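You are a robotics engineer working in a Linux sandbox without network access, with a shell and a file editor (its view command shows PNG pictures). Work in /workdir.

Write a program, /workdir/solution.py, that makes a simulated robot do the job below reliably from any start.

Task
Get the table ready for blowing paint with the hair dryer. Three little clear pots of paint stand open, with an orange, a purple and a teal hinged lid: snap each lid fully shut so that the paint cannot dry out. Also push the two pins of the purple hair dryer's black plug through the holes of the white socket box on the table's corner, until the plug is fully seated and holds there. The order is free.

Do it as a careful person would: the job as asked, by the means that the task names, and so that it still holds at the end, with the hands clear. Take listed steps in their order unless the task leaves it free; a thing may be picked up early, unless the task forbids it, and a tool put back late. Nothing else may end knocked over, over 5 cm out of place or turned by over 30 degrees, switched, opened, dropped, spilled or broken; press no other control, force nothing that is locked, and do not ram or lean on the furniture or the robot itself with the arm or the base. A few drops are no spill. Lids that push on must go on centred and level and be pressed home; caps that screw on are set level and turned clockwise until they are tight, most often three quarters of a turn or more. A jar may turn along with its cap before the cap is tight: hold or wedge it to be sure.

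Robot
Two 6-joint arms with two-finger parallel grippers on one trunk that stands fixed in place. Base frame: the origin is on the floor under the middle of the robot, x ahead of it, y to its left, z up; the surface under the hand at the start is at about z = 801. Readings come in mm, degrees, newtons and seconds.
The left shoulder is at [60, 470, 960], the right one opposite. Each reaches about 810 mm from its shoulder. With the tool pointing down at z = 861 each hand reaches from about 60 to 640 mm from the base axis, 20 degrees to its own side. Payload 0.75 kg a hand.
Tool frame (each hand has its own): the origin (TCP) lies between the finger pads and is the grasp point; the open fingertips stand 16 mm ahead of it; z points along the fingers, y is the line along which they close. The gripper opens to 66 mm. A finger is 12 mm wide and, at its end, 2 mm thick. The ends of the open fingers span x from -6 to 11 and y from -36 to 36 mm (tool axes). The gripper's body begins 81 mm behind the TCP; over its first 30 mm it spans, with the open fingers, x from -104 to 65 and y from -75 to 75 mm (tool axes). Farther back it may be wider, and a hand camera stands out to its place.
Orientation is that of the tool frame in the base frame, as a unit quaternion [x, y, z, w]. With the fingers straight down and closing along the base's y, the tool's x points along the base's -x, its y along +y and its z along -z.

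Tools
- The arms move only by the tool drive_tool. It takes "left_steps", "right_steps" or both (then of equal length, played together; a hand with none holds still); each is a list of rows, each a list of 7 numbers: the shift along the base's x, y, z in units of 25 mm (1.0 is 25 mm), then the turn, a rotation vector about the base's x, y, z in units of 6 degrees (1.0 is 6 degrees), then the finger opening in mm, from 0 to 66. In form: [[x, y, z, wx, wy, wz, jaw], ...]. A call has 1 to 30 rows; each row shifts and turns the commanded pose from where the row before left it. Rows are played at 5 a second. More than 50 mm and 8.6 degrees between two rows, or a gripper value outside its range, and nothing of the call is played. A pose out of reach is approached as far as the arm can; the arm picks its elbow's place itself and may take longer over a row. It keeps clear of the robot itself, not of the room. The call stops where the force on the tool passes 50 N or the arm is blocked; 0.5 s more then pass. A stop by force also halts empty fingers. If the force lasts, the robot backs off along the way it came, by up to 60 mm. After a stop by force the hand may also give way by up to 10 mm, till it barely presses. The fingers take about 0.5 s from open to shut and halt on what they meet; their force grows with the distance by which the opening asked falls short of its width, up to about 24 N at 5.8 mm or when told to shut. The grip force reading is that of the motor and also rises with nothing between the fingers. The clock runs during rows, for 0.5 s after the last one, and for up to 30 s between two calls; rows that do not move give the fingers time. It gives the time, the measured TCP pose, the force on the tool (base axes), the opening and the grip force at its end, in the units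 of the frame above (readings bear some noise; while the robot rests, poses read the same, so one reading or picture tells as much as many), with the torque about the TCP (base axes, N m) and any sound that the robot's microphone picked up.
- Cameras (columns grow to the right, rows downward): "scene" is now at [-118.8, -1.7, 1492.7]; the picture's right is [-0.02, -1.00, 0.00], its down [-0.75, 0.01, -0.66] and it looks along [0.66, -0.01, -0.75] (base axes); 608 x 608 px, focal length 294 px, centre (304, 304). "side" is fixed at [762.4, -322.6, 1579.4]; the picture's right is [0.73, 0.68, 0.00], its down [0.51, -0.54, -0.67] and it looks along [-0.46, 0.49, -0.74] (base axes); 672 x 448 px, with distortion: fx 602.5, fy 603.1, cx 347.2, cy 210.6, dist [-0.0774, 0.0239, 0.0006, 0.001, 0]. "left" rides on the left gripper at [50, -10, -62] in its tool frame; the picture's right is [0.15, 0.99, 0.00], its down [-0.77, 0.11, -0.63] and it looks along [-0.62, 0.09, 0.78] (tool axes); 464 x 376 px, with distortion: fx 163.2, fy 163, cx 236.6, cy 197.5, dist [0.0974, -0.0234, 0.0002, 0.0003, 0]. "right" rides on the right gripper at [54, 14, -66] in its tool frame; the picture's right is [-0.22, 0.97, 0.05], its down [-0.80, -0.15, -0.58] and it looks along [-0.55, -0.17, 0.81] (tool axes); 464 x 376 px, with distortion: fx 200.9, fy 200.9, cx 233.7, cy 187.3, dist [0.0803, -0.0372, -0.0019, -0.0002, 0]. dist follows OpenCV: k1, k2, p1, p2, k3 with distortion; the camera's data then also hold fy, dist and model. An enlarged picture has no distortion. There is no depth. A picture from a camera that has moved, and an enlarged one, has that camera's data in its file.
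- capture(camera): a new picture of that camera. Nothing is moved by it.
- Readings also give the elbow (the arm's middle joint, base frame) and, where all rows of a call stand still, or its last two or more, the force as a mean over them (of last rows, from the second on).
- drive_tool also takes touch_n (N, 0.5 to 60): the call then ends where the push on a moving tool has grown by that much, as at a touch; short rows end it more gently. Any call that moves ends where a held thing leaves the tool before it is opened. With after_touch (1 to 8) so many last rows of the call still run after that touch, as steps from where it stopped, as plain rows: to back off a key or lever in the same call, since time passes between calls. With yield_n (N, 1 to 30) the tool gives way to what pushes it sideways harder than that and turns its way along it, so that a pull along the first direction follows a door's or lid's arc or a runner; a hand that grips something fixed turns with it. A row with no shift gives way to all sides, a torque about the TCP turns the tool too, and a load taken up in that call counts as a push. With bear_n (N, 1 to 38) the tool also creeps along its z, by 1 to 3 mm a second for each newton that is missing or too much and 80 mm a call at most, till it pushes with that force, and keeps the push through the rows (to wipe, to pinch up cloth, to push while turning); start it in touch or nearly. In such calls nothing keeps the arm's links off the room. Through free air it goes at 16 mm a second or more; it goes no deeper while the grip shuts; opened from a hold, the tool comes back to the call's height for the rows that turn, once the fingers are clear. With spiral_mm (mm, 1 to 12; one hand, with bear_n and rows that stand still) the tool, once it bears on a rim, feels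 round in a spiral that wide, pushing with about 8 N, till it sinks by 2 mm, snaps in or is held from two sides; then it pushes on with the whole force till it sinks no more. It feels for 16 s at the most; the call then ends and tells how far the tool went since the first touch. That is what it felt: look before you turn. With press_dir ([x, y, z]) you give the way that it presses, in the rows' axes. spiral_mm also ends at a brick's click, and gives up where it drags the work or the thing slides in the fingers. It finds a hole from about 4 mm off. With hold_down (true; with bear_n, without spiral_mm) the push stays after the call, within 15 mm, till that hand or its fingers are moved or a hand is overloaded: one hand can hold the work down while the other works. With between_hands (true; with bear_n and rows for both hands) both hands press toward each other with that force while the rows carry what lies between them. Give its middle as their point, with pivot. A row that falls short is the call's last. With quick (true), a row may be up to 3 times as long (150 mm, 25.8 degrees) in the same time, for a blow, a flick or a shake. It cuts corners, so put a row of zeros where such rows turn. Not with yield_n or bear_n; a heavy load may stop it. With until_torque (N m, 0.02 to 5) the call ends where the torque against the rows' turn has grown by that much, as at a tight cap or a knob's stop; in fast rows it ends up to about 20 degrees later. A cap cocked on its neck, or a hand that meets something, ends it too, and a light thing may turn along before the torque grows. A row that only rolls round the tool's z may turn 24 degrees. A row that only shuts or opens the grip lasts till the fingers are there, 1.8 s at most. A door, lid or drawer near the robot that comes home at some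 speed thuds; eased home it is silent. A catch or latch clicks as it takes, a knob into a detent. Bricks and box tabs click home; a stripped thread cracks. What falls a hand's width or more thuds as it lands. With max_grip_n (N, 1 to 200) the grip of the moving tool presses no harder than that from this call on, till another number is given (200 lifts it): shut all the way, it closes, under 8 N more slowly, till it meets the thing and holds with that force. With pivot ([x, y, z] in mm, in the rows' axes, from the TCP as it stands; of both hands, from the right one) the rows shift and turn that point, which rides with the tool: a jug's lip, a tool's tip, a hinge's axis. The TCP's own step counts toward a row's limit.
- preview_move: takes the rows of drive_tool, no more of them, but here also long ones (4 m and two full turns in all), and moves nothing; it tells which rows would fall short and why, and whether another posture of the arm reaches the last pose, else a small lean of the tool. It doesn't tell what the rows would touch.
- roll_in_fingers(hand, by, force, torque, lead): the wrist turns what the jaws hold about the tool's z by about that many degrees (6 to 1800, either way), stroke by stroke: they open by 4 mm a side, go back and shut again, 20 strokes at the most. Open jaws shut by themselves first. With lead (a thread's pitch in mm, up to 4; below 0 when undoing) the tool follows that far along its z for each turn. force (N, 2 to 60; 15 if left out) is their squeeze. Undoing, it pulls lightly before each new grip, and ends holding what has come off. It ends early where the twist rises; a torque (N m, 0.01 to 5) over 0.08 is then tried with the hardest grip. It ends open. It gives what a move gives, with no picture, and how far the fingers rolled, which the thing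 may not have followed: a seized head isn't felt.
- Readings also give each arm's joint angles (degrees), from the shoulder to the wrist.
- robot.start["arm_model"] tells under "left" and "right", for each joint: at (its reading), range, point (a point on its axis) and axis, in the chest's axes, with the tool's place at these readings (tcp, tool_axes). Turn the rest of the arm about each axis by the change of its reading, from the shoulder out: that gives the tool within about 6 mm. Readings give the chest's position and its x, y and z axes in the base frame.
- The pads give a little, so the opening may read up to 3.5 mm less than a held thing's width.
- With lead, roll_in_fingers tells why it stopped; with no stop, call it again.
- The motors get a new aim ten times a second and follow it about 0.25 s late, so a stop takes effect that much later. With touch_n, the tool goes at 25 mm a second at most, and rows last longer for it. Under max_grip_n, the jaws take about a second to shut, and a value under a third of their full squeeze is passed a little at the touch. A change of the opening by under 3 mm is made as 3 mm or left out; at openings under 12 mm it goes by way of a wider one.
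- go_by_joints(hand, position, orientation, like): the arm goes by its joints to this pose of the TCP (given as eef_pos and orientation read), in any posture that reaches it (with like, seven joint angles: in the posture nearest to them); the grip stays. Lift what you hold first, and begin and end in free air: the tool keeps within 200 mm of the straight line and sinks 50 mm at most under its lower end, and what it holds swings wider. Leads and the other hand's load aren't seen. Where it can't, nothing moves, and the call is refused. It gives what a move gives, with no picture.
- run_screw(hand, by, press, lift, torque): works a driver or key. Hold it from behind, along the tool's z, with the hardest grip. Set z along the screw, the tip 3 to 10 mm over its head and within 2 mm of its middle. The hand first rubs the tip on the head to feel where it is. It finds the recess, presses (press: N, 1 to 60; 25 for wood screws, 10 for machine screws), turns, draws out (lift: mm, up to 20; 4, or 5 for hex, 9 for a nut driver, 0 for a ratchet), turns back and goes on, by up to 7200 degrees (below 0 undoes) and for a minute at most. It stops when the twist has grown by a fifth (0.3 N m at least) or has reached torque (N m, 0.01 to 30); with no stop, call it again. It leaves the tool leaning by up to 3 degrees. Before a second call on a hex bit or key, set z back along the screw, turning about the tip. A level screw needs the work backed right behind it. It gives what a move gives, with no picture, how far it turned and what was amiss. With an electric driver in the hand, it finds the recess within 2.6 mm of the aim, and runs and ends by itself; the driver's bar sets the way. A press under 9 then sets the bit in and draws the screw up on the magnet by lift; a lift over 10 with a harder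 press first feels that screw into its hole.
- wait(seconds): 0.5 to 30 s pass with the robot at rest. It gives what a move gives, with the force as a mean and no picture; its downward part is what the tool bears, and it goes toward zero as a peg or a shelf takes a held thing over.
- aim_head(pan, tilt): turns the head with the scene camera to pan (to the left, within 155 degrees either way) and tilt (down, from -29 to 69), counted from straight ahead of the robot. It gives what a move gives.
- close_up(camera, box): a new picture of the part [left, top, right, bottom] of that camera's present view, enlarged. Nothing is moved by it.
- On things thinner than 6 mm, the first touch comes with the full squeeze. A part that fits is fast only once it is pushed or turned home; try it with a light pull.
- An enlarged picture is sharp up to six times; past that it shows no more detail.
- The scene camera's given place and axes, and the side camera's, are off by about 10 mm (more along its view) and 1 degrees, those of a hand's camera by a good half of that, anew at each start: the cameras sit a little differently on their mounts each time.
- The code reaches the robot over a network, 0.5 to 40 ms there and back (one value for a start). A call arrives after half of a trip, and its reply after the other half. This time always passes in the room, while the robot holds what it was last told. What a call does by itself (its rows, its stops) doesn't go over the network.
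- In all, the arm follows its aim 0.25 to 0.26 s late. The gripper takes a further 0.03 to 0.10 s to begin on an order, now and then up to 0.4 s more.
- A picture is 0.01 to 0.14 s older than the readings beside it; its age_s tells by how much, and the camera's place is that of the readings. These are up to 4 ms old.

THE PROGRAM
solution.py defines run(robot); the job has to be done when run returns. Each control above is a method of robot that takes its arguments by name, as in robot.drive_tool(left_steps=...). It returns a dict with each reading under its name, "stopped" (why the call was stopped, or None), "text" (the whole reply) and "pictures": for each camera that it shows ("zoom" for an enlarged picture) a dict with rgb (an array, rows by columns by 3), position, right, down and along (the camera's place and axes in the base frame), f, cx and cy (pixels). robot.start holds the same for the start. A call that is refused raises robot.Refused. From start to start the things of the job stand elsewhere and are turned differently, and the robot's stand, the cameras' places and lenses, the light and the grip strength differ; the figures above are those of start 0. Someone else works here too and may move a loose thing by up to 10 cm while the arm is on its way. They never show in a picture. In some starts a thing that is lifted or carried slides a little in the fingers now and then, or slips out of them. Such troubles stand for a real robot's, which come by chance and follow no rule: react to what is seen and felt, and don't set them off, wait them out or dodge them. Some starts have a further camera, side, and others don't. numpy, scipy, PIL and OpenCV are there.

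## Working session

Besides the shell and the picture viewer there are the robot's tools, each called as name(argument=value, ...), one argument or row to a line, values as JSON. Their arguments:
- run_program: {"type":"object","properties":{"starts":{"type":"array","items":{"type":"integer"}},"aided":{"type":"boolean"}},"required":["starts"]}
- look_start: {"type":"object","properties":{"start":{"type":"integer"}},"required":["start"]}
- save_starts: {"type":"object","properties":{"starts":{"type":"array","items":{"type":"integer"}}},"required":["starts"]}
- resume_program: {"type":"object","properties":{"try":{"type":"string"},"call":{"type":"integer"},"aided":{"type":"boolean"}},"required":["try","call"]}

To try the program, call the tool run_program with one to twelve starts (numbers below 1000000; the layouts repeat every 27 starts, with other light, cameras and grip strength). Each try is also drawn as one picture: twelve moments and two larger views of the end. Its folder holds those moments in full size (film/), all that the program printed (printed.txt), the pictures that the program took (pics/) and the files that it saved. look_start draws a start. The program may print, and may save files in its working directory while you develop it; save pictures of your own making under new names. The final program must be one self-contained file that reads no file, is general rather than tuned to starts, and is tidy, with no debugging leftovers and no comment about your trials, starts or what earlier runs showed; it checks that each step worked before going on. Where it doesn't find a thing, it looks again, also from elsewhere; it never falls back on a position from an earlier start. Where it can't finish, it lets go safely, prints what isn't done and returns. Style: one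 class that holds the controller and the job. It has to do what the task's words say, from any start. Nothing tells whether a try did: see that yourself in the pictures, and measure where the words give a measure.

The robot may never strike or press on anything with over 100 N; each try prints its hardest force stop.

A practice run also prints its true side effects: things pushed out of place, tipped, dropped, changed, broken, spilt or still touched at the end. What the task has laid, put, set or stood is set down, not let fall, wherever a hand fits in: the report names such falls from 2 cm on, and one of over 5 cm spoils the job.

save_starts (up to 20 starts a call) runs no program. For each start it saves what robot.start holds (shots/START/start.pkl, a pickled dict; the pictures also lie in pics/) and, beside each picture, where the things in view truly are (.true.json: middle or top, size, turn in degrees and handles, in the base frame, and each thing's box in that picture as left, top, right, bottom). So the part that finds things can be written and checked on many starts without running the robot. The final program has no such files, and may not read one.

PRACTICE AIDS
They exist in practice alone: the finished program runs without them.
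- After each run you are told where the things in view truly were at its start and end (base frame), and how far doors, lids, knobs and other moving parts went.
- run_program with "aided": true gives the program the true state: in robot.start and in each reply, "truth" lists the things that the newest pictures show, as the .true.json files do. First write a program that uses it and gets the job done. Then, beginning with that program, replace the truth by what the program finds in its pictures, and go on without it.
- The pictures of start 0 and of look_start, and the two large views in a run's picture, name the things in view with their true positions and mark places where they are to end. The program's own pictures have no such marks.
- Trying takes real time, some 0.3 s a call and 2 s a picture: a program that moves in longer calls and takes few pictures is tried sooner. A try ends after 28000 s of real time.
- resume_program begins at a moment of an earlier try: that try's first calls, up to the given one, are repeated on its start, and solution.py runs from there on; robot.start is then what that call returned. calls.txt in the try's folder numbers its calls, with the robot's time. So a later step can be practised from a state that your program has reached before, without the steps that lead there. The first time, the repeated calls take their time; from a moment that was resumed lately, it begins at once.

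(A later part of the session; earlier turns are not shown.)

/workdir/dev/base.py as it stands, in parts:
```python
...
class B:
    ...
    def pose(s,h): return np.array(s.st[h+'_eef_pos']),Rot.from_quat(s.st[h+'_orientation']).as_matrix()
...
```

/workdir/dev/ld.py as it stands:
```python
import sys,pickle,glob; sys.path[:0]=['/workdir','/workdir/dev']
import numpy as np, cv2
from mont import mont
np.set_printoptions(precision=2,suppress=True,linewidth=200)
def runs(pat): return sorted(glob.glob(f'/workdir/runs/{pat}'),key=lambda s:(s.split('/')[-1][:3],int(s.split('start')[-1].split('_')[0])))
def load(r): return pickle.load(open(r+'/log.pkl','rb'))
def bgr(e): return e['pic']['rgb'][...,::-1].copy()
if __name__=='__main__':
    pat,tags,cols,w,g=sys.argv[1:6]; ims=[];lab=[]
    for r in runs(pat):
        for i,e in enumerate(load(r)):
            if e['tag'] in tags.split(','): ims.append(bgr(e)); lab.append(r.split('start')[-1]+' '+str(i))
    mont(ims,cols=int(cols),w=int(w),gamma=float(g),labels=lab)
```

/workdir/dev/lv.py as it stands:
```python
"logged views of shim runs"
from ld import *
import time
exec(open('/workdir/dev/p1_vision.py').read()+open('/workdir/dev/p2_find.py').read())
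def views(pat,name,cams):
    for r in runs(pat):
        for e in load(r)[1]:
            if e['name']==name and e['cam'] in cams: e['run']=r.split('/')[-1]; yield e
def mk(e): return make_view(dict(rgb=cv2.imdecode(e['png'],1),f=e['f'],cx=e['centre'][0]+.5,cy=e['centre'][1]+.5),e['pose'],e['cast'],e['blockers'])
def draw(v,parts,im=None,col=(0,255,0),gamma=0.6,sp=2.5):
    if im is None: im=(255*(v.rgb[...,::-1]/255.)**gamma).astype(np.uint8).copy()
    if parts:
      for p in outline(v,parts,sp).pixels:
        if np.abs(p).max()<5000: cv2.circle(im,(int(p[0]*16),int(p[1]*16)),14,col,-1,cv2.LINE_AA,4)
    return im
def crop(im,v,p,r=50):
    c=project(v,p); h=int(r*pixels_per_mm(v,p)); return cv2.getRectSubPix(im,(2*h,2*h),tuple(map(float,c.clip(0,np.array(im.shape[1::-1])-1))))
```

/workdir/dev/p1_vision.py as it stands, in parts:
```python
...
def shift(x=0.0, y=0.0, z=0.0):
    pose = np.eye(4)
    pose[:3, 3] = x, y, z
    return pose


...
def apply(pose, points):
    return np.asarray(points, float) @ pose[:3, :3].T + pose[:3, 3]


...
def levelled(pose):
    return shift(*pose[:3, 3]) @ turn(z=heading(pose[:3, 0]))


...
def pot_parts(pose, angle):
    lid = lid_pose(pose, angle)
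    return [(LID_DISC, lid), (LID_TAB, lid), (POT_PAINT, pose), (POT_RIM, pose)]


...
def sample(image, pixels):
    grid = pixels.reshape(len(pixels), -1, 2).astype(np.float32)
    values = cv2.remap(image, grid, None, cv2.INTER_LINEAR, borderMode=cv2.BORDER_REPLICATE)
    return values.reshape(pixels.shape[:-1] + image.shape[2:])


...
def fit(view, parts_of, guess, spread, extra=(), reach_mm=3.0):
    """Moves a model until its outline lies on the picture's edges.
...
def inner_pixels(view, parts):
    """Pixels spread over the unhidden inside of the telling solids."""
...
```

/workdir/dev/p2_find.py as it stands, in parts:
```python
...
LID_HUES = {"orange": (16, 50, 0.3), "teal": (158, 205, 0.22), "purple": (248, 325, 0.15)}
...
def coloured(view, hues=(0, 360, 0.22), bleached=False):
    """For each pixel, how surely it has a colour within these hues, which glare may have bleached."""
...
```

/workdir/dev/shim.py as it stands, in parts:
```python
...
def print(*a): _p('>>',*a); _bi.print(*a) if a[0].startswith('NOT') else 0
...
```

```bash
cd /workdir/dev; cat > c4.py <<'EOF'
from lv import *
D=[]
for pat in ('024*','026*','027*'):
  for e in views(pat,'pot',('left',)):
    if e['a'][2]<15 and e['T'][1]<30:
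        v=mk(e); p,a=e['a'][1][49]; T=e['T']; r=e['r']
        f=fit(v,pot_parts,p,[5,5,3,1,1,2,2],[a],7); L=inv(levelled(p))
        S=[fit(v,pot_parts,shift(*d)@p,[5,5,3,1,1,2,2],[a],7) for d in ((5,0,0),(0,-5,3),(-4,3,-4),(14,0,0),(0,20,0))]
        print(e['run'][9:],e['call'],'%.0f %.0f %.0f %.0f'%(T[1],a,r['extra'][0],f.extra[0]),'%.2f'%f.score,apply(L,r['pose'][:3,3]).round(1),apply(L,f.pose[:3,3]).round(1),' '.join('%.1f/%.0f'%(s.score,norm((s.pose-f.pose)[:3,3])) for s in S))
R=[]
for pat in ('020*','021*','018*'):
  for e in views(pat,'pot',('scene',)):
    r=e['r']; T=e['T']
    if r['score']<.5 or T is None or abs(r['extra'][0]-T[1])>12 or norm((r['pose']-T[0])[:2,3])>50: continue
    v=mk(e); ins=inner_pixels(v,pot_parts(r['pose'],*r['extra'])); R.append(sample(coloured(v,LID_HUES[e['a'][0]]),ins).mean())
print(np.sort(R)[:8])
EOF
python c4.py
```

```text
777001 25 13 18 19 18 0.77 [-2.3 -3.8 -1.3] [-2.4 -3.8 -0.9] 0.8/0 0.8/0 0.8/0 0.1/17 0.1/26
777001 50 4 5 5 5 0.80 [-1.3  0.8 -2.3] [-1.3  0.8 -2.1] 0.8/0 0.8/0 0.8/0 0.1/15 0.1/17
777001 79 4 5 7 5 0.80 [-0.7  0.5 -2.7] [-0.8  0.5 -1.8] 0.8/0 0.8/0 0.8/0 0.1/18 0.1/15
777001 107 4 5 4 4 0.80 [-0.6  0.9 -2.5] [-0.6  0.9 -2.3] 0.8/0 0.8/0 0.8/0 0.1/14 0.1/17
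777001 135 4 5 5 6 0.77 [-0.6 -0.1 -2.6] [-0.7 -0.2 -2.4] 0.8/1 0.7/1 0.8/0 0.1/15 0.1/19
43 31 11 13 13 13 0.84 [ 0.2 -0.1 -1.2] [ 0.2 -0.1 -1.2] 0.8/0 0.8/0 0.8/0 0.1/16 0.1/19
43 59 12 12 9 12 0.87 [ 0.8 -0.4 -0.4] [ 0.6 -0.5 -1.5] 0.9/0 0.9/0 0.9/0 0.1/13 0.2/20
43 87 12 14 12 13 0.78 [ 0.1  0.3 -0.1] [ 0.2  0.4 -0.5] 0.8/0 0.8/0 0.8/0 0.2/12 0.2/19
424243 31 13 17 14 16 0.80 [-1.4 -0.5  2. ] [-1.1 -0.4  0.6] 0.8/0 0.8/0 0.8/0 0.1/17 0.1/24
424243 95 10 11 11 10 0.78 [ 0.5 -0.1 -1.9] [ 0.5 -0.1 -1.7] 0.8/0 0.8/1 0.8/0 0.1/9 0.2/20
777001 27 13 13 18 13 0.80 [ 0.6 -0.2 -5.6] [-0.6 -0.4 -1.6] 0.8/0 0.8/0 0.8/1 0.1/17 0.1/19
777001 55 13 31 14 27 0.57 [-1.2 -0.7  0.2] [ 0.3 -0.4 -5.4] 0.4/5 0.4/5 0.3/7 0.1/14 0.1/22
777001 87 7 8 7 7 0.83 [-0.   0.1 -0.8] [-0.   0.1 -0.9] 0.8/0 0.8/0 0.8/0 0.1/12 0.1/21
777001 102 4 5 3 4 0.81 [-0.4  0.6  0.4] [-0.3  0.6 -0.2] 0.8/0 0.8/0 0.8/1 0.1/13 0.1/16
777001 116 4 5 5 5 0.82 [-0.1  0.6 -0.3] [-0.1  0.6 -0.3] 0.8/0 0.8/0 0.8/0 0.1/15 0.1/17
999007 31 8 9 8 8 0.83 [ 0.9 -0.4 -1.8] [ 0.8 -0.5 -1.9] 0.8/0 0.8/0 0.8/0 0.2/14 0.2/19
999007 48 4 4 5 4 0.85 [ 0.4 -0.4 -2.6] [ 0.4 -0.4 -2.1] 0.9/0 0.8/0 0.8/0 0.2/13 0.2/21
999007 64 4 4 5 4 0.86 [ 0.6  0.1 -2.8] [ 0.6  0.1 -2. ] 0.9/0 0.9/0 0.9/0 0.2/10 0.2/22
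999007 95 15 15 15 15 0.85 [-0.7  0.5 -1.7] [-0.6  0.6 -1.7] 0.9/0 0.4/7 0.9/0 0.1/15 0.1/19
999007 129 14 15 17 15 0.77 [-1.   0.2 -4. ] [-1.3  0.2 -2.8] 0.4/3 0.4/8 0.8/0 0.1/17 0.1/21
32 27 13 15 16 16 0.80 [-0.7 -2.8 -2.7] [-0.9 -3.1 -1.6] 0.8/0 0.8/0 0.8/0 0.1/19 0.1/18
32 57 10 9 4 10 0.83 [ 0.6 -0.7  0. ] [ 0.4 -0.9 -2. ] 0.8/0 0.8/0 0.8/0 0.1/14 0.2/20
32 90 12 13 15 14 0.86 [ 0.2 -1.1 -3.1] [-0.  -1.2 -2.2] 0.9/0 0.9/0 0.9/0 0.2/11 0.1/23
777001 26 12 11 10 10 0.80 [ 0.1  0.3 -1.2] [ 0.1  0.3 -1.5] 0.8/0 0.8/0 0.8/0 0.1/12 0.1/17
777001 56 10 11 12 11 0.85 [ 0.3  0.4 -2.8] [ 0.1  0.3 -2.2] 0.9/0 0.8/0 0.9/0 0.1/13 0.2/20
777001 74 4 6 6 6 0.80 [ 0.2  0.3 -1.1] [ 0.2  0.3 -1.2] 0.8/0 0.8/0 0.8/0 0.1/12 0.2/21
777001 92 4 4 3 3 0.77 [ 0.4  0.4 -0.8] [ 0.5  0.4 -0.9] 0.8/0 0.8/0 0.8/0 0.1/14 0.2/18
777001 122 12 12 12 12 0.78 [ 0.3  0.  -1.1] [ 0.3  0.1 -1.3] 0.8/0 0.8/0 0.8/0 0.1/13 0.1/18
999007 31 9 8 9 8 0.85 [ 1.2  0.2 -3.5] [ 1.   0.1 -2.5] 0.9/0 0.9/0 0.8/0 0.2/14 0.2/18
999007 120 15 16 33 16 0.85 [ 2.1  0.  -9.5] [ 0.2  0.6 -1.7] 0.8/0 0.3/10 0.8/0 0.1/13 0.1/17
999007 154 12 12 16 13 0.77 [-0.8  0.2 -4.7] [-1.1  0.3 -3. ] 0.4/3 0.7/0 0.8/0 0.1/15 0.1/19
[0.94 0.95 0.95 0.96 0.96 0.96 0.96 0.97]
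```

```bash
cd /workdir && wc -l dev/p*.py && cat dev/p4_job.py
```

```text
  450 dev/p1_vision.py
  126 dev/p2_find.py
  143 dev/p3_arm.py
  669 dev/p4_job.py
 1388 total


# ---------------------------------------------------------------- the job

ROUGH_TABLE = 801       # as the task gives it; the hands' cameras measure it
CLUTTER_HEIGHT = 75     # of things near the work whose shape is not known
TRAVEL_HEIGHT = 230     # of the fingertips on long ways
REACH = 760             # of the fingertips on the table, from the shoulder

# Grasps across the pins' row at any slant, as poses of the tool in the plug's axes, with a cost.
GRASPS = [(tip_at(np.zeros(3), turn(x=slant) @ turn(z=yaw) @ DOWN) @ shift(z=6), abs(slant) + cost)
          for slant in range(-180, 180, 10) for yaw, cost in ((-90, 0), (90, 25))]

# The ways in which the plug can lie on a level: on its pins, tipped either way, or on a face.
PLUG_RESTS = [shift(z=-lowest(plug_parts(lie))) @ lie for lie in
              [turn(x=angle) for angle in (0, 18, 36, -25, -50, -90, 180)] + [turn(y=90), turn(y=-90)]]


def fold_path(angle):
    """Places (x, z) in a pot's axes through which the fingertips fold its lid over from behind.

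    They rise as long as the lid leans back: rubbing downwards would jam it and shift the pot.
    """
    path = []
    for lean in np.linspace(max(angle + 15, 100), 90, 3):
        x, _, z = apply(lid_pose(np.eye(4), lean), [60, 0, 0])
        path.append((x - 9, z - 14 - 0.3 * (lean - 90)))
    return path + [(-24, 47), (-10, 39), (4, 24), (10, 11)]


class Job:
    def __init__(self, robot):
        self.robot = robot
        self.state = dict(robot.start)
        self.arms = {hand: describe_arm(robot.start, hand) for hand in HANDS}
        self.lenses = dict(robot.start["pictures"])
        for camera in {"scene", *HANDS} - set(self.lenses):
            self.lenses[camera] = robot.capture(camera=camera)["pictures"][camera]
        self.casts = {camera: colour_cast(lens["rgb"]) for camera, lens in self.lenses.items()}
        self.mounts = {camera: camera_pose(lens) for camera, lens in self.lenses.items()}
        for hand in HANDS:
            self.mounts[hand] = inv(self.read_tool(hand)) @ self.mounts[hand]
        self.table = ROUGH_TABLE
        self.clutter = None
        self.pots = {}
        self.socket = None
        self.working = None     # the hand that is away from its rest
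        self.clicks = 0         # heard during the present step
        self.searched = []      # places where the hand has looked for the plug
        self.plug = None        # the plug's pose where it last lay,
        self.held = None        # in the tool's axes while it is held,
        self.seat = None        # and in the socket's axes once its pins are in the holes

    def run(self):
        for hand in HANDS:
            self.calibrate(hand)
        self.survey()
        nearest_first = sorted(self.pots, key=lambda colour: self.pots[colour].pose[0, 3])
        for colour in nearest_first + sorted(set(LID_HUES) - set(self.pots)):
            self.attempt(f"shutting the {colour} lid", partial(self.shut_lid, colour))
        self.attempt("seating the plug", self.plug_in)
        self.withdraw()

    def attempt(self, name, step):
        """Does a step; after any trouble it backs off, looks afresh and begins the step again."""
        self.clicks = 0
        for _ in range(7):
            try:
                step()
                print(f"Done: {name}.")
                return
            except (RuntimeError, self.robot.Refused) as trouble:
                print(f"Trouble in {name}: {trouble}.")
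                self.withdraw()
                self.survey()
        print(f"NOT DONE: {name}.")

    # ------------------------------------------------------------ moving

    def read_tool(self, hand):
        tool = shift(*self.state[f"{hand}_eef_pos"])
        tool[:3, :3] = Rotation.from_quat(self.state[f"{hand}_orientation"]).as_matrix()
        return tool

    def joints(self, hand):
        return inverse(self.arms[hand], self.read_tool(hand))

    def tool(self, hand):
        """The tool's pose, corrected by what the hand's camera has shown of the joints' errors."""
        arm = self.arms[hand]
        return forward(arm, self.joints(hand) + arm.offsets)

    def drive(self, hand, rows):
        for first in range(0, len(rows), 30):
            reply = self.robot.drive_tool(**{f"{hand}_steps": rows[first:first + 30]})
            self.state.update(reply)
            self.clicks += "click" in reply["text"] or "snap" in reply["text"]
            if reply["stopped"]:
                self.arms[hand].slack, self.arms[hand].aim = np.zeros(6), None
                raise RuntimeError(f"the {hand} arm was stopped")

    def follow(self, hand, tools, step=30.0, push=0.0):
        """Moves in straight lines through the poses while pushing down with so many newtons.

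        Returns by how much each joint falls short at the end.
        """
        arm, joints, rows = self.arms[hand], self.joints(hand), []
        if arm.aim is None:
            arm.aim = aim_for(arm, joints)
        for tool in tools:
            goal = (inverse(arm, eased(arm, tool)) - arm.offsets).clip(JOINT_LOW, JOINT_HIGH)
            for onward in straight_path(arm, joints, goal, step):
                arm.slack = SHOULDER_ONLY if push else (arm.slack + 20 * (onward - joints)).clip(-1, 1)
                aim = aim_for(arm, onward, push)
                rows += rows_between(arm.aim, aim, arm.jaw)
                joints, arm.aim = onward, aim
        self.drive(hand, rows + still_rows(arm.jaw, 1))
        return joints - self.joints(hand)

    def move(self, hand, *tools, step=30.0, within=4.0):
        """Moves through free air and corrects until the tool is within so many mm of the last pose.

        What a joint misses after turning back on a short way tells how much play it has.
        """
        arm = self.arms[hand]
        goal = eased(arm, tools[-1])
        for _ in range(4):
            start, slack, free = self.joints(hand), arm.slack, arm.aim is None
            short = self.follow(hand, tools, step)
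            if free and abs(self.joints(hand) - start).max() < 12:
                more = (arm.slack - slack) * short.clip(-JOINT_PLAY, JOINT_PLAY) / 12
                arm.play = (arm.play + more).clip(0.5 * JOINT_PLAY, 1.8 * JOINT_PLAY)
            arm.aim = None
            tools, reached = tools[-1:], self.tool(hand)
            error = norm([*(goal - reached)[:3, 3], *turn_between(reached, goal) / 2])
            if error < within:
                return
        if error > within + 12:
            raise RuntimeError(f"the {hand} hand did not get to its aim")

    def press(self, hand, newtons, travel):
        """Feels its way down, then pushes harder and harder, up to a click or the given force."""
        start, clicks, sunk = self.tool(hand), self.clicks, 0.0
        with suppress(RuntimeError):
            pushes = [push for push in (4, 13, 22, 30, 39) if push < newtons] + [newtons]
            while pushes and self.clicks == clicks and sunk < travel:
                self.follow(hand, [shift(z=-sunk - 1) @ start], push=pushes[0])
                before, sunk = sunk, (start - self.tool(hand))[2, 3]
                if sunk - before < 2:
                    del pushes[0]
            self.follow(hand, [self.tool(hand)], push=1)

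    def grip(self, hand, jaw):
        if jaw != self.arms[hand].jaw:
            self.arms[hand].jaw = jaw
            self.drive(hand, still_rows(jaw, 3))

    def raised(self, tool, height):
        """The pose, lifted until the fingertips are at least so high above the table."""
        return shift(z=max(0, self.table + height - apply(tool, FINGERTIP)[2])) @ tool

    def travel(self, hand, tool, height):
        """Brings the hand to the pose over the top of things, with the other hand at rest."""
        if self.working != hand:
            self.withdraw()
            self.working, height = hand, TRAVEL_HEIGHT
        self.move(hand, self.raised(self.tool(hand), height), self.raised(tool, height), tool)

    def rest_pose(self, hand, lean=50):
        x, y, _ = self.arms[hand].shoulder
        return placed(turn(y=-lean) @ DOWN, [x + 340, 1.08 * y, ROUGH_TABLE + 330])

    def withdraw(self):
        """Sets down what the working hand holds and takes that hand to its rest."""
        hand = self.working
        if hand is None:
            return
        if self.held is not None:
            with suppress(RuntimeError, self.robot.Refused):
                self.set_down(hand)
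        for _ in range(3):
            with suppress(RuntimeError, self.robot.Refused):
                above = self.raised(self.tool(hand), TRAVEL_HEIGHT)
                self.move(hand, above, self.rest_pose(hand), within=30)
                self.grip(hand, OPEN)
                break
        self.working = None

    def cost_of(self, hand, tools, opening, obstacles):
        """How badly these poses suit the arm's reach and the room that there is for the hand."""
        arm, worst = self.arms[hand], 0.0
        for wanted in tools:
            tool = eased(arm, wanted)
            body, fingers = apply(tool, BODY_POINTS), finger_points(tool, opening)
            heights = body[:, 2] - self.table
            beside = self.clutter.query(body[:, :2])[0] - 15
            body_gap = min(np.maximum(beside, heights - CLUTTER_HEIGHT).min(), heights.min(),
                           gap(body, obstacles))
            worst = max(worst, norm(turn_between(wanted, tool)) + 5 * overreach(arm, tool)
                        + 3 * max(0, 15 - body_gap) + 3 * max(0, 8 - gap(fingers, obstacles)))
        return worst

    def obstacles(self, but=None):
        parts = socket_parts(self.socket.pose) if self.socket else []
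        return parts + [part for pot in self.pots.values() if pot is not but
                        for part in pot_parts(pot.pose, *pot.extra)]

    def nearest_hand(self, point):
        return min(HANDS, key=lambda hand: norm(self.arms[hand].shoulder - point))

    # ------------------------------------------------------------ seeing

    def camera(self, name):
        return self.tool(name) @ self.mounts[name] if name in HANDS else self.mounts[name]

    def look(self, camera, point, radius):
        """An enlarged view of what lies within the radius of the point."""
        lens, pose = self.lenses[camera], self.camera(camera)
        size = np.array(lens["rgb"].shape[1::-1])
        local = apply(inv(pose), point).clip([-np.inf, -np.inf, 20])
        matrix = np.array([[lens["f"], 0, lens["cx"]], [0, lens["f"], lens["cy"]], [0, 0, 1.0]])
        pixel = cv2.projectPoints((local / local[2]).clip(-1.4, 1.4)[None], np.zeros(3), np.zeros(3),
                                  matrix, np.array(lens.get("dist", [0.0] * 5)))[0].ravel()
        half = size * np.clip(lens["f"] * radius / local[2] / size[1], 1 / 12, 1 / 2)
        pixel = pixel.clip(half, size - half)
        box = [round(float(edge)) for edge in (*(pixel - half), *(pixel + half))]
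        picture = self.robot.close_up(camera=camera, box=box)["pictures"]["zoom"]
        view = make_view(picture, pose, self.casts[camera])
        if camera in HANDS:
            view.blockers = finger_parts(self.tool(camera), self.state[f"{camera}_opening"])
        return view

    def calibrate(self, hand):
        """Finds the camera's place on the hand from the fingertips, held up against the room."""
        mount, fits = self.mounts[hand], []
        for lean in (50, 60, 40, 70):
            with suppress(RuntimeError):
                self.move(hand, self.rest_pose(hand, lean), within=30)
            view = self.look(hand, apply(self.tool(hand), FINGERTIP / 2), 46)
            view.pose, view.eye, view.blockers = mount, mount[:3, 3], []
            fits.append(find_fingers(view, self.state[f"{hand}_opening"]))
            if fits[-1].score > 0.5:
                break
        self.mounts[hand] = inv(best_of(fits).pose) @ mount

    def align(self, camera):
        """Turns a fixed camera's axes so that it sees the socket where the hand's camera saw it."""
        point = self.socket.pose[:3, 3]
        view = self.look(camera, point, 110)
        found = find_socket(view, poses_near(view, levelled(self.socket.pose), 50), 50, 1)
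        if found.score > 0.35:
            twist = np.cross(unit(found.pose[:3, 3] - view.eye), unit(point - view.eye))
            self.mounts[camera] = nudged(view.pose, [0, 0, 0, *np.degrees(twist)])

    def note_sighting(self, hand, thing, found, height):
        """Takes over a hand camera's fit of a level thing whose origin is so high above the table."""
        arm = self.arms[hand]
        if norm((found.pose - thing.pose)[:3, 3]) > 12 or not hasattr(thing, "stay"):
            thing.stay = object()
        seen = inv(self.tool(hand)) @ found.pose
        if found.score > 0.58:
            doubt = np.hypot(found.doubt[:6], [1, 1, 1, 0.3, 0.3, 0.3])
            arm.sightings.append((thing.stay, self.joints(hand), seen, doubt))
            arm.offsets = fit_offsets(arm)
        thing.pose, thing.extra = self.tool(hand) @ seen, found.extra
        self.table = thing.pose[2, 3] - height

    def survey(self):
        """Finds the socket, the pots and the other things on the table in the head camera."""
        wide = self.look("scene", [480, 0, self.table], 430)
        patches = blobs(wide, np.maximum(coloured(wide), white(wide)) > 0.5, self.table + 40)
        self.clutter = KDTree(np.concatenate([patch.points[::7, :2] for patch in patches
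                                              if patch.area > 300]))
        if not hasattr(self.socket, "stay"):
            self.socket = self.spot_socket("scene", wide)
        found = {colour: self.spot_pot("scene", wide, colour) for colour in LID_HUES}
        self.pots = {colour: pot for colour, pot in found.items() if pot}

    def spot(self, wide, masks, height, areas, examine):
        """Examines the patches of a fitting size within the arms' reach and returns the best find."""
        middle, tried, fits = np.array([450, 0, self.table]), [], []
        points = [patch.middle for mask in masks
                  for patch in blobs(wide, mask > 0.5, self.table + height)
                  if areas[0] < patch.area < areas[1]
                  and (abs(patch.middle - middle) < [320, 520, 200]).all()]
        for point in sorted(points, key=lambda point: norm(point - middle)):
            if all(norm(point - other) > 15 for other in tried):
                tried.append(point)
                fits.append(examine(point))
                if fits[-1].score > 0.58 or len(fits) == 12:
                    break
        return best_of(fits) if best_of(fits).score > 0.4 else None

    def spot_socket(self, camera, wide):
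        def examine(point):
            view = self.look(camera, point, 100)
            return find_socket(view, upright([point], range(0, 90, 6)), 40, 1)

        masks = [white(wide, dimmest) for dimmest in (0.95, 0.8, 0.6)]
< truncated lines 306-382 >
...   """The hand's best turn for the work on this pot."""
        def cost(yaw):
            path = fold_path(*pot.extra)
            tools = [over_pot(pot.pose, x, z, yaw) for x, z in (path[0], path[-3], (12, 3))]
            askew = wrap(2 * (heading(pot.pose[:3, 0]) - yaw)) / 2
            return self.cost_of(hand, tools, 0, self.obstacles(but=pot)) + (yaw ** 2 + askew ** 2) / 100

        return min(range(-90, 91, 10), key=cost)

    def fold_lid(self, hand, colour):
        pot = self.pots[colour]
        yaw = self.plan_yaw(hand, pot)
        self.travel(hand, over_pot(pot.pose, fold_path(*pot.extra)[0][0], 82, yaw), 170)
        self.see_pot(hand, colour, 30)
        self.grip(hand, 0)
        first, *rest = (over_pot(pot.pose, x, z, yaw) for x, z in fold_path(*pot.extra))
        self.move(hand, self.raised(first, POT_HEIGHT + 75), first, step=12, within=3)
        self.move(hand, *rest, step=8, within=8)
        pot.extra = [12]

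    def press_lid(self, hand, colour, ahead, newtons):
        """Presses with one corner of the fingertips, far from the hinge but over the pot's base."""
        def corner_at(z):
            point = apply(levelled(pot.pose), [ahead, 0, z])
            leaning = tip_at(point, turn(z=yaw) @ DOWN @ turn(y=-12 * side))
            return eased(arm, leaning) @ shift(x=-4.5 * side)

        arm, pot = self.arms[hand], self.pots[colour]
        yaw = self.plan_yaw(hand, pot)
        side = 1 if abs(wrap(heading(pot.pose[:3, 3] - arm.shoulder) - yaw)) < 90 else -1
        self.grip(hand, 0)
        self.move(hand, corner_at(70), corner_at(20), step=15, within=2)
        with suppress(RuntimeError):
            self.see_pot(hand, colour, 14)
        self.move(hand, corner_at(11), step=6, within=1)
        self.follow(hand, [corner_at(4)], 2)
        self.press(hand, newtons, 10)

    def shut_lid(self, colour):
        """Folds the lid over with the shut fingertips and presses it till it clicks."""
        hand = self.seek_pot(colour)
        pot = self.pots[colour]
        if pot.extra[0] > 28:
            self.fold_lid(hand, colour)
        for effort in ((13, 50), (14, 58), (14.5, 62), None):
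            pot.stay = object()
            self.inspect_pot(hand, colour, 75, 24)
            if self.clicks and pot.extra[0] < 10:
                return
            if effort is None or pot.extra[0] > 35:
                raise RuntimeError("the lid did not snap shut")
            self.press_lid(hand, colour, *effort)

    # ------------------------------------------------------------ the plug

    def see_socket(self, hand, radius):
        """Measures the socket; returns the view and the socket's pose in it."""
        view = self.look(hand, self.socket.pose[:3, 3], 55 + radius)
        if self.held is not None or self.seat is not None:
            plug = self.socket.pose @ self.seat if self.held is None else self.tool(hand) @ self.held
            view.blockers += [(PLUG_BODY, plug), (PLUG_CORD, plug)]
        found = find_socket(view, poses_near(view, self.socket.pose, radius), radius, 3)
        if found.score < 0.35:
            raise RuntimeError("the socket is not seen where it was")
        self.note_sighting(hand, self.socket, found, SOCKET_HEIGHT)
        return view, found.pose

    def seek_socket(self):
        """Measures the socket from two places or more, until its two holes have been seen."""
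        for self.socket in self.candidates(self.socket, self.spot_socket):
            hand, shown = self.nearest_hand(self.socket.pose[:3, 3]), []
            for back, up, yaw in ((35, 185, 30), (5, 55, 0), (10, 80, -40), (10, 80, 70), (60, 80, 0)):
                self.travel(hand, facing(self.socket.pose, back, up if shown else 185, yaw),
                            0 if shown else TRAVEL_HEIGHT)
                self.grip(hand, OPEN)
                with suppress(RuntimeError):
                    shown.append(min(holes_shown(*self.see_socket(hand, 25 if shown else 45))))
                if len(shown) > 1 and max(shown) > 0.15:
                    return
        raise RuntimeError("the socket's holes are not seen")

    def plug_guesses(self, points, rests):
        """The plug lying in these ways at each point, on the table or on top of the socket."""
        places = [[x, y, self.table] for x, y, _ in points]
        places += [[x, y, self.socket.pose[2, 3]] for x, y, _ in points
                   if norm(self.socket.pose[:2, 3] - [x, y]) < 70]
        return [pose @ rest for pose in upright(places, range(0, 360, 12)) for rest in rests]

    def searches_at(self, pose):
        return sum(norm((pose - other)[:2, 3]) < 30 for other in self.searched)

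    def spot_plug(self, hand, camera, near):
        """Searches the table patch by patch outwards from a point; returns the likeliest poses.

        A plug on its pins is looked for first. Places that were tried in vain count for less.
        """
        radius, shoulder = self.lenses[camera]["rgb"].shape[0] / 4.8, self.arms[hand].shoulder
        half, fits = radius - 40, []
        tiles = [near + 2 * half * np.array([x, y, 0]) for x, y in product(range(-2, 3), repeat=2)]
        tiles = sorted((tile for tile in tiles if norm(tile - shoulder) < REACH + half),
                       key=lambda tile: norm(tile - near))[:13]
        view_at = cache(lambda x, y, z: self.look(camera, [x, y, z + 25], radius))
        for rests, tile in product((PLUG_RESTS[:1], PLUG_RESTS[1:]), tiles):
            view = view_at(*tile)
            view.blockers += socket_parts(self.socket.pose)[:2]
            points = [tile + [x, y, 0] for x, y in product((-half / 2, half / 2), repeat=2)]
            found = find_plug(view, self.plug_guesses(points, rests), half / 2 + 5, distant=True)
            if found.score > 0.25 and norm(found.pose[:3, 3] - shoulder) < REACH:
                found.pose = self.settled(view, found.pose)
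                found.score -= 0.12 * self.searches_at(found.pose)
                fits.append(found)
                if found.score > 0.45:
                    break
        return [found.pose for found in sorted(fits, key=lambda found: -found.score)[:3]]

    def settled(self, view, plug):
        """The plug's pose, moved along the line of sight till it rests on the socket or the table."""
        height = plug[2, 3] - lowest(plug_parts(plug))
        for level in (self.socket.pose[2, 3], self.table):
            point = on_level(view, project(view, plug[:3, 3]), level + height)
            if abs(apply(inv(self.socket.pose), point)[:2]).max() < 45:
                break
        return placed(plug, point)

    def plug_places(self, hand):
        """Yields poses in which the plug may lie: its last one, then those that the lookouts show."""
        near = np.append(self.socket.pose[:2, 3] + [80, 80], self.table)
        if self.plug is not None and self.searches_at(self.plug) < 2:
            yield self.plug
        for camera in self.lookouts(near):
            if camera in HANDS:
                near = np.append(self.camera(camera)[:2, 3] + [50, 0], self.table)
            else:
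                self.align(camera)
            yield from self.spot_plug(hand, camera, near)

    def seek_plug(self, hand):
        """Goes from one likely place to the next until the hand's camera sees the plug."""
        for plug in self.plug_places(hand):
            self.searched.append(plug)
            for back, up, yaw in ((25, 110, 30), (45, 80, -15)):
                self.travel(hand, facing(plug, back, up, yaw), 140)
                with suppress(RuntimeError):
                    return self.see_plug(hand, plug, 45)
        raise RuntimeError("the plug was not found")

    def see_plug(self, hand, pose, radius):
        """Measures the plug; within a wide radius it may also lie in another way."""
        view = self.look(hand, pose[:3, 3], 40 + radius)
        poses = poses_near(view, pose, radius)
        if radius > 20:
            poses += self.plug_guesses([pose[:3, 3]], PLUG_RESTS)
        found = find_plug(view, poses, radius)
        if found.score < (0.6 if radius > 20 else 0.5):
            raise RuntimeError("the plug is not seen where it was")
        return found.pose

    def see_held_plug(self, hand):
        """Checks that the plug is between the fingers and measures how it sits there."""
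        tool = self.tool(hand)
        if self.state[f"{hand}_opening"] < 28:
            raise RuntimeError("the plug is not in the fingers")
        pose = tool @ self.held
        view = self.look(hand, pose[:3, 3], 48)
        for radius, most in ((10, 16), (25, 64)):
            poses = [placed(turn(*slant * tool[:3, 1]) @ pose, point)
                     for point in along_sight(view, pose[:3, 3], range(-radius, radius + 1, 5))
                     for slant in range(-most, most + 1, 8)]
            found = find_plug(view, poses, radius)
            if found.score > 0.55:
                self.held = inv(tool) @ found.pose
                return
        raise RuntimeError("the plug is not seen in the fingers")

    def plan_grasp(self, hand, plug):
        """The best grasp, the opening for it, and the plug's pose in the socket's axes."""
        plans, obstacles = [], self.obstacles()
        for grasp, cost in GRASPS:
            if tilt(plug @ grasp) < 120 or tilt(grasp) < 120:
                continue
            pick, opening = min((self.cost_of(hand, [plug @ grasp], jaw, obstacles) + 54 - jaw, jaw)
                                for jaw in (54, 49, 44))
            for way in (0, 180):
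                seat = turn(z=way) @ shift(z=PLUG_HALF[2])
                place = self.cost_of(hand, [self.socket.pose @ seat @ grasp], 36, [])
                cord = 40 * (self.socket.pose @ seat)[0, 1]
                plans.append((cost + pick + place + cord - tilt(plug @ grasp) / 2, grasp, opening, seat))
        if not plans:
            raise RuntimeError("the plug cannot be taken as it lies")
        return min(plans, key=lambda plan: plan[0])[1:]

    def pick_plug(self, hand):
        """Takes the plug and returns the pose in which it is to sit in the socket."""
        self.plug = self.seek_plug(hand)
        grasp, opening, seat = self.plan_grasp(hand, self.plug)
        self.move(hand, shift(z=100) @ self.plug @ grasp, shift(z=60) @ self.plug @ grasp)
        self.plug = self.see_plug(hand, self.plug, 20)
        self.grip(hand, opening)
        self.move(hand, shift(z=28) @ self.plug @ grasp, step=12, within=2)
        self.plug = self.see_plug(hand, self.plug, 8)
        self.move(hand, shift(z=24) @ self.plug @ grasp, self.plug @ grasp, step=8, within=2)
        self.held = inv(self.tool(hand)) @ self.plug
        self.grip(hand, 0)
        self.see_held_plug(hand)
        self.searched = []
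        return seat

    def set_down(self, hand):
        """Lets go of the plug: where it stands in the holes, or else where it was taken up."""
        tool, self.held = self.plug @ inv(self.held), None
        if self.seat is None and self.state[f"{hand}_opening"] > 8:
            with suppress(RuntimeError):
                self.travel(hand, shift(z=5) @ tool, apply(self.tool(hand), FINGERTIP)[2] - self.table + 10)
        self.grip(hand, 54)

    def over_socket(self, seat, height):
        """The tool's pose for the tips of the held plug's pins to be so high above the holes."""
        return self.socket.pose @ seat @ shift(z=PIN_LENGTH + height) @ inv(self.held)

    def pin_depth(self, hand):
        plug = inv(self.socket.pose) @ self.tool(hand) @ self.held
        return PLUG_HALF[2] + PIN_LENGTH - plug[2, 3]

    def carry_plug(self, hand, seat):
        """Lifts and turns the plug, then tows it over the holes so that its cord trails behind."""
        lift = self.socket.pose[2, 3] + 20 - lowest(plug_parts(self.plug))
        self.move(hand, shift(z=lift) @ self.tool(hand), step=15)
        self.see_held_plug(hand)
        for aside, back in ((0, 110), (0, 180), (70, 170), (-70, 170)):
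            hover = self.over_socket(seat, 20)
            self.move(hand, placed(hover, self.tool(hand)[:3, 3]),
                      self.over_socket(seat @ shift(aside, -back), 20), hover, step=15)
            self.see_held_plug(hand)
            if cord_area(*self.see_socket(hand, 8)) < 30:
                return

    def insert_plug(self, hand, seat):
        """Lines the plug up by sight, feels for the holes, pushes it in and lets go."""
        for nudge in (0, 0, 2, -2, 4, -4):
            aim = seat @ shift(y=nudge)
            self.move(hand, self.over_socket(aim, 9), step=6, within=1)
            self.see_held_plug(hand)
            self.see_socket(hand, 8)
            self.move(hand, self.over_socket(aim, 5), step=6, within=1)
            self.follow(hand, [self.over_socket(aim, -10)], 2)
            if self.pin_depth(hand) > 4.5:
                break
            self.follow(hand, [shift(z=14) @ self.tool(hand)], 6)
        else:
            raise RuntimeError("the pins did not find the holes")
        self.seat = seat
        for push in (5, 15, 25):
            self.follow(hand, [self.over_socket(aim, -PIN_LENGTH)], 3, push)
        self.follow(hand, [self.tool(hand)])
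        self.set_down(hand)

    def plug_gap(self, hand):
        """Looks how far the plug stands out of its seat."""
        seat = self.socket.pose @ self.seat
        self.travel(hand, facing(seat, 0, PLUG_HALF[2] + 35, 0), SOCKET_HEIGHT + 60)
        self.grip(hand, OPEN)
        with suppress(RuntimeError):
            self.see_socket(hand, 10)
        with suppress(RuntimeError):
            plug = inv(self.socket.pose @ self.seat) @ self.see_plug(hand, seat, 12)
            if norm(plug[:2, 3]) < 5 and plug[2, 3] < 15 and tilt(plug) < 10:
                return plug[2, 3]
        self.plug, self.seat, self.clicks = seat, None, 0
        raise RuntimeError("the plug does not stand in the holes")

    def plug_in(self):
        """Puts the plug into the socket and presses it home with the shut fingertips."""
        if self.plug is None:
            self.seek_socket()
        hand = self.nearest_hand(self.socket.pose[:3, 3])
        if self.seat is None:
            seat = self.pick_plug(hand)
            self.carry_plug(hand, seat)
            self.insert_plug(hand, seat)
        standing_out = self.plug_gap(hand)
        for newtons in (22 if self.clicks else 45, 55):
            top = PLUG_HALF[2] + max(standing_out, 0)
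            self.grip(hand, 0)
            self.move(hand, facing(self.socket.pose @ self.seat, 0, top + 6, 0), step=12, within=2)
            self.press(hand, newtons, 25)
            standing_out = self.plug_gap(hand)
            if standing_out < (3.5 if self.clicks else 1.5):
                return
        self.plug, self.seat = shift(z=standing_out) @ self.socket.pose @ self.seat, None
        raise RuntimeError("the plug does not go fully in")


def run(robot):
    Job(robot).run()
```

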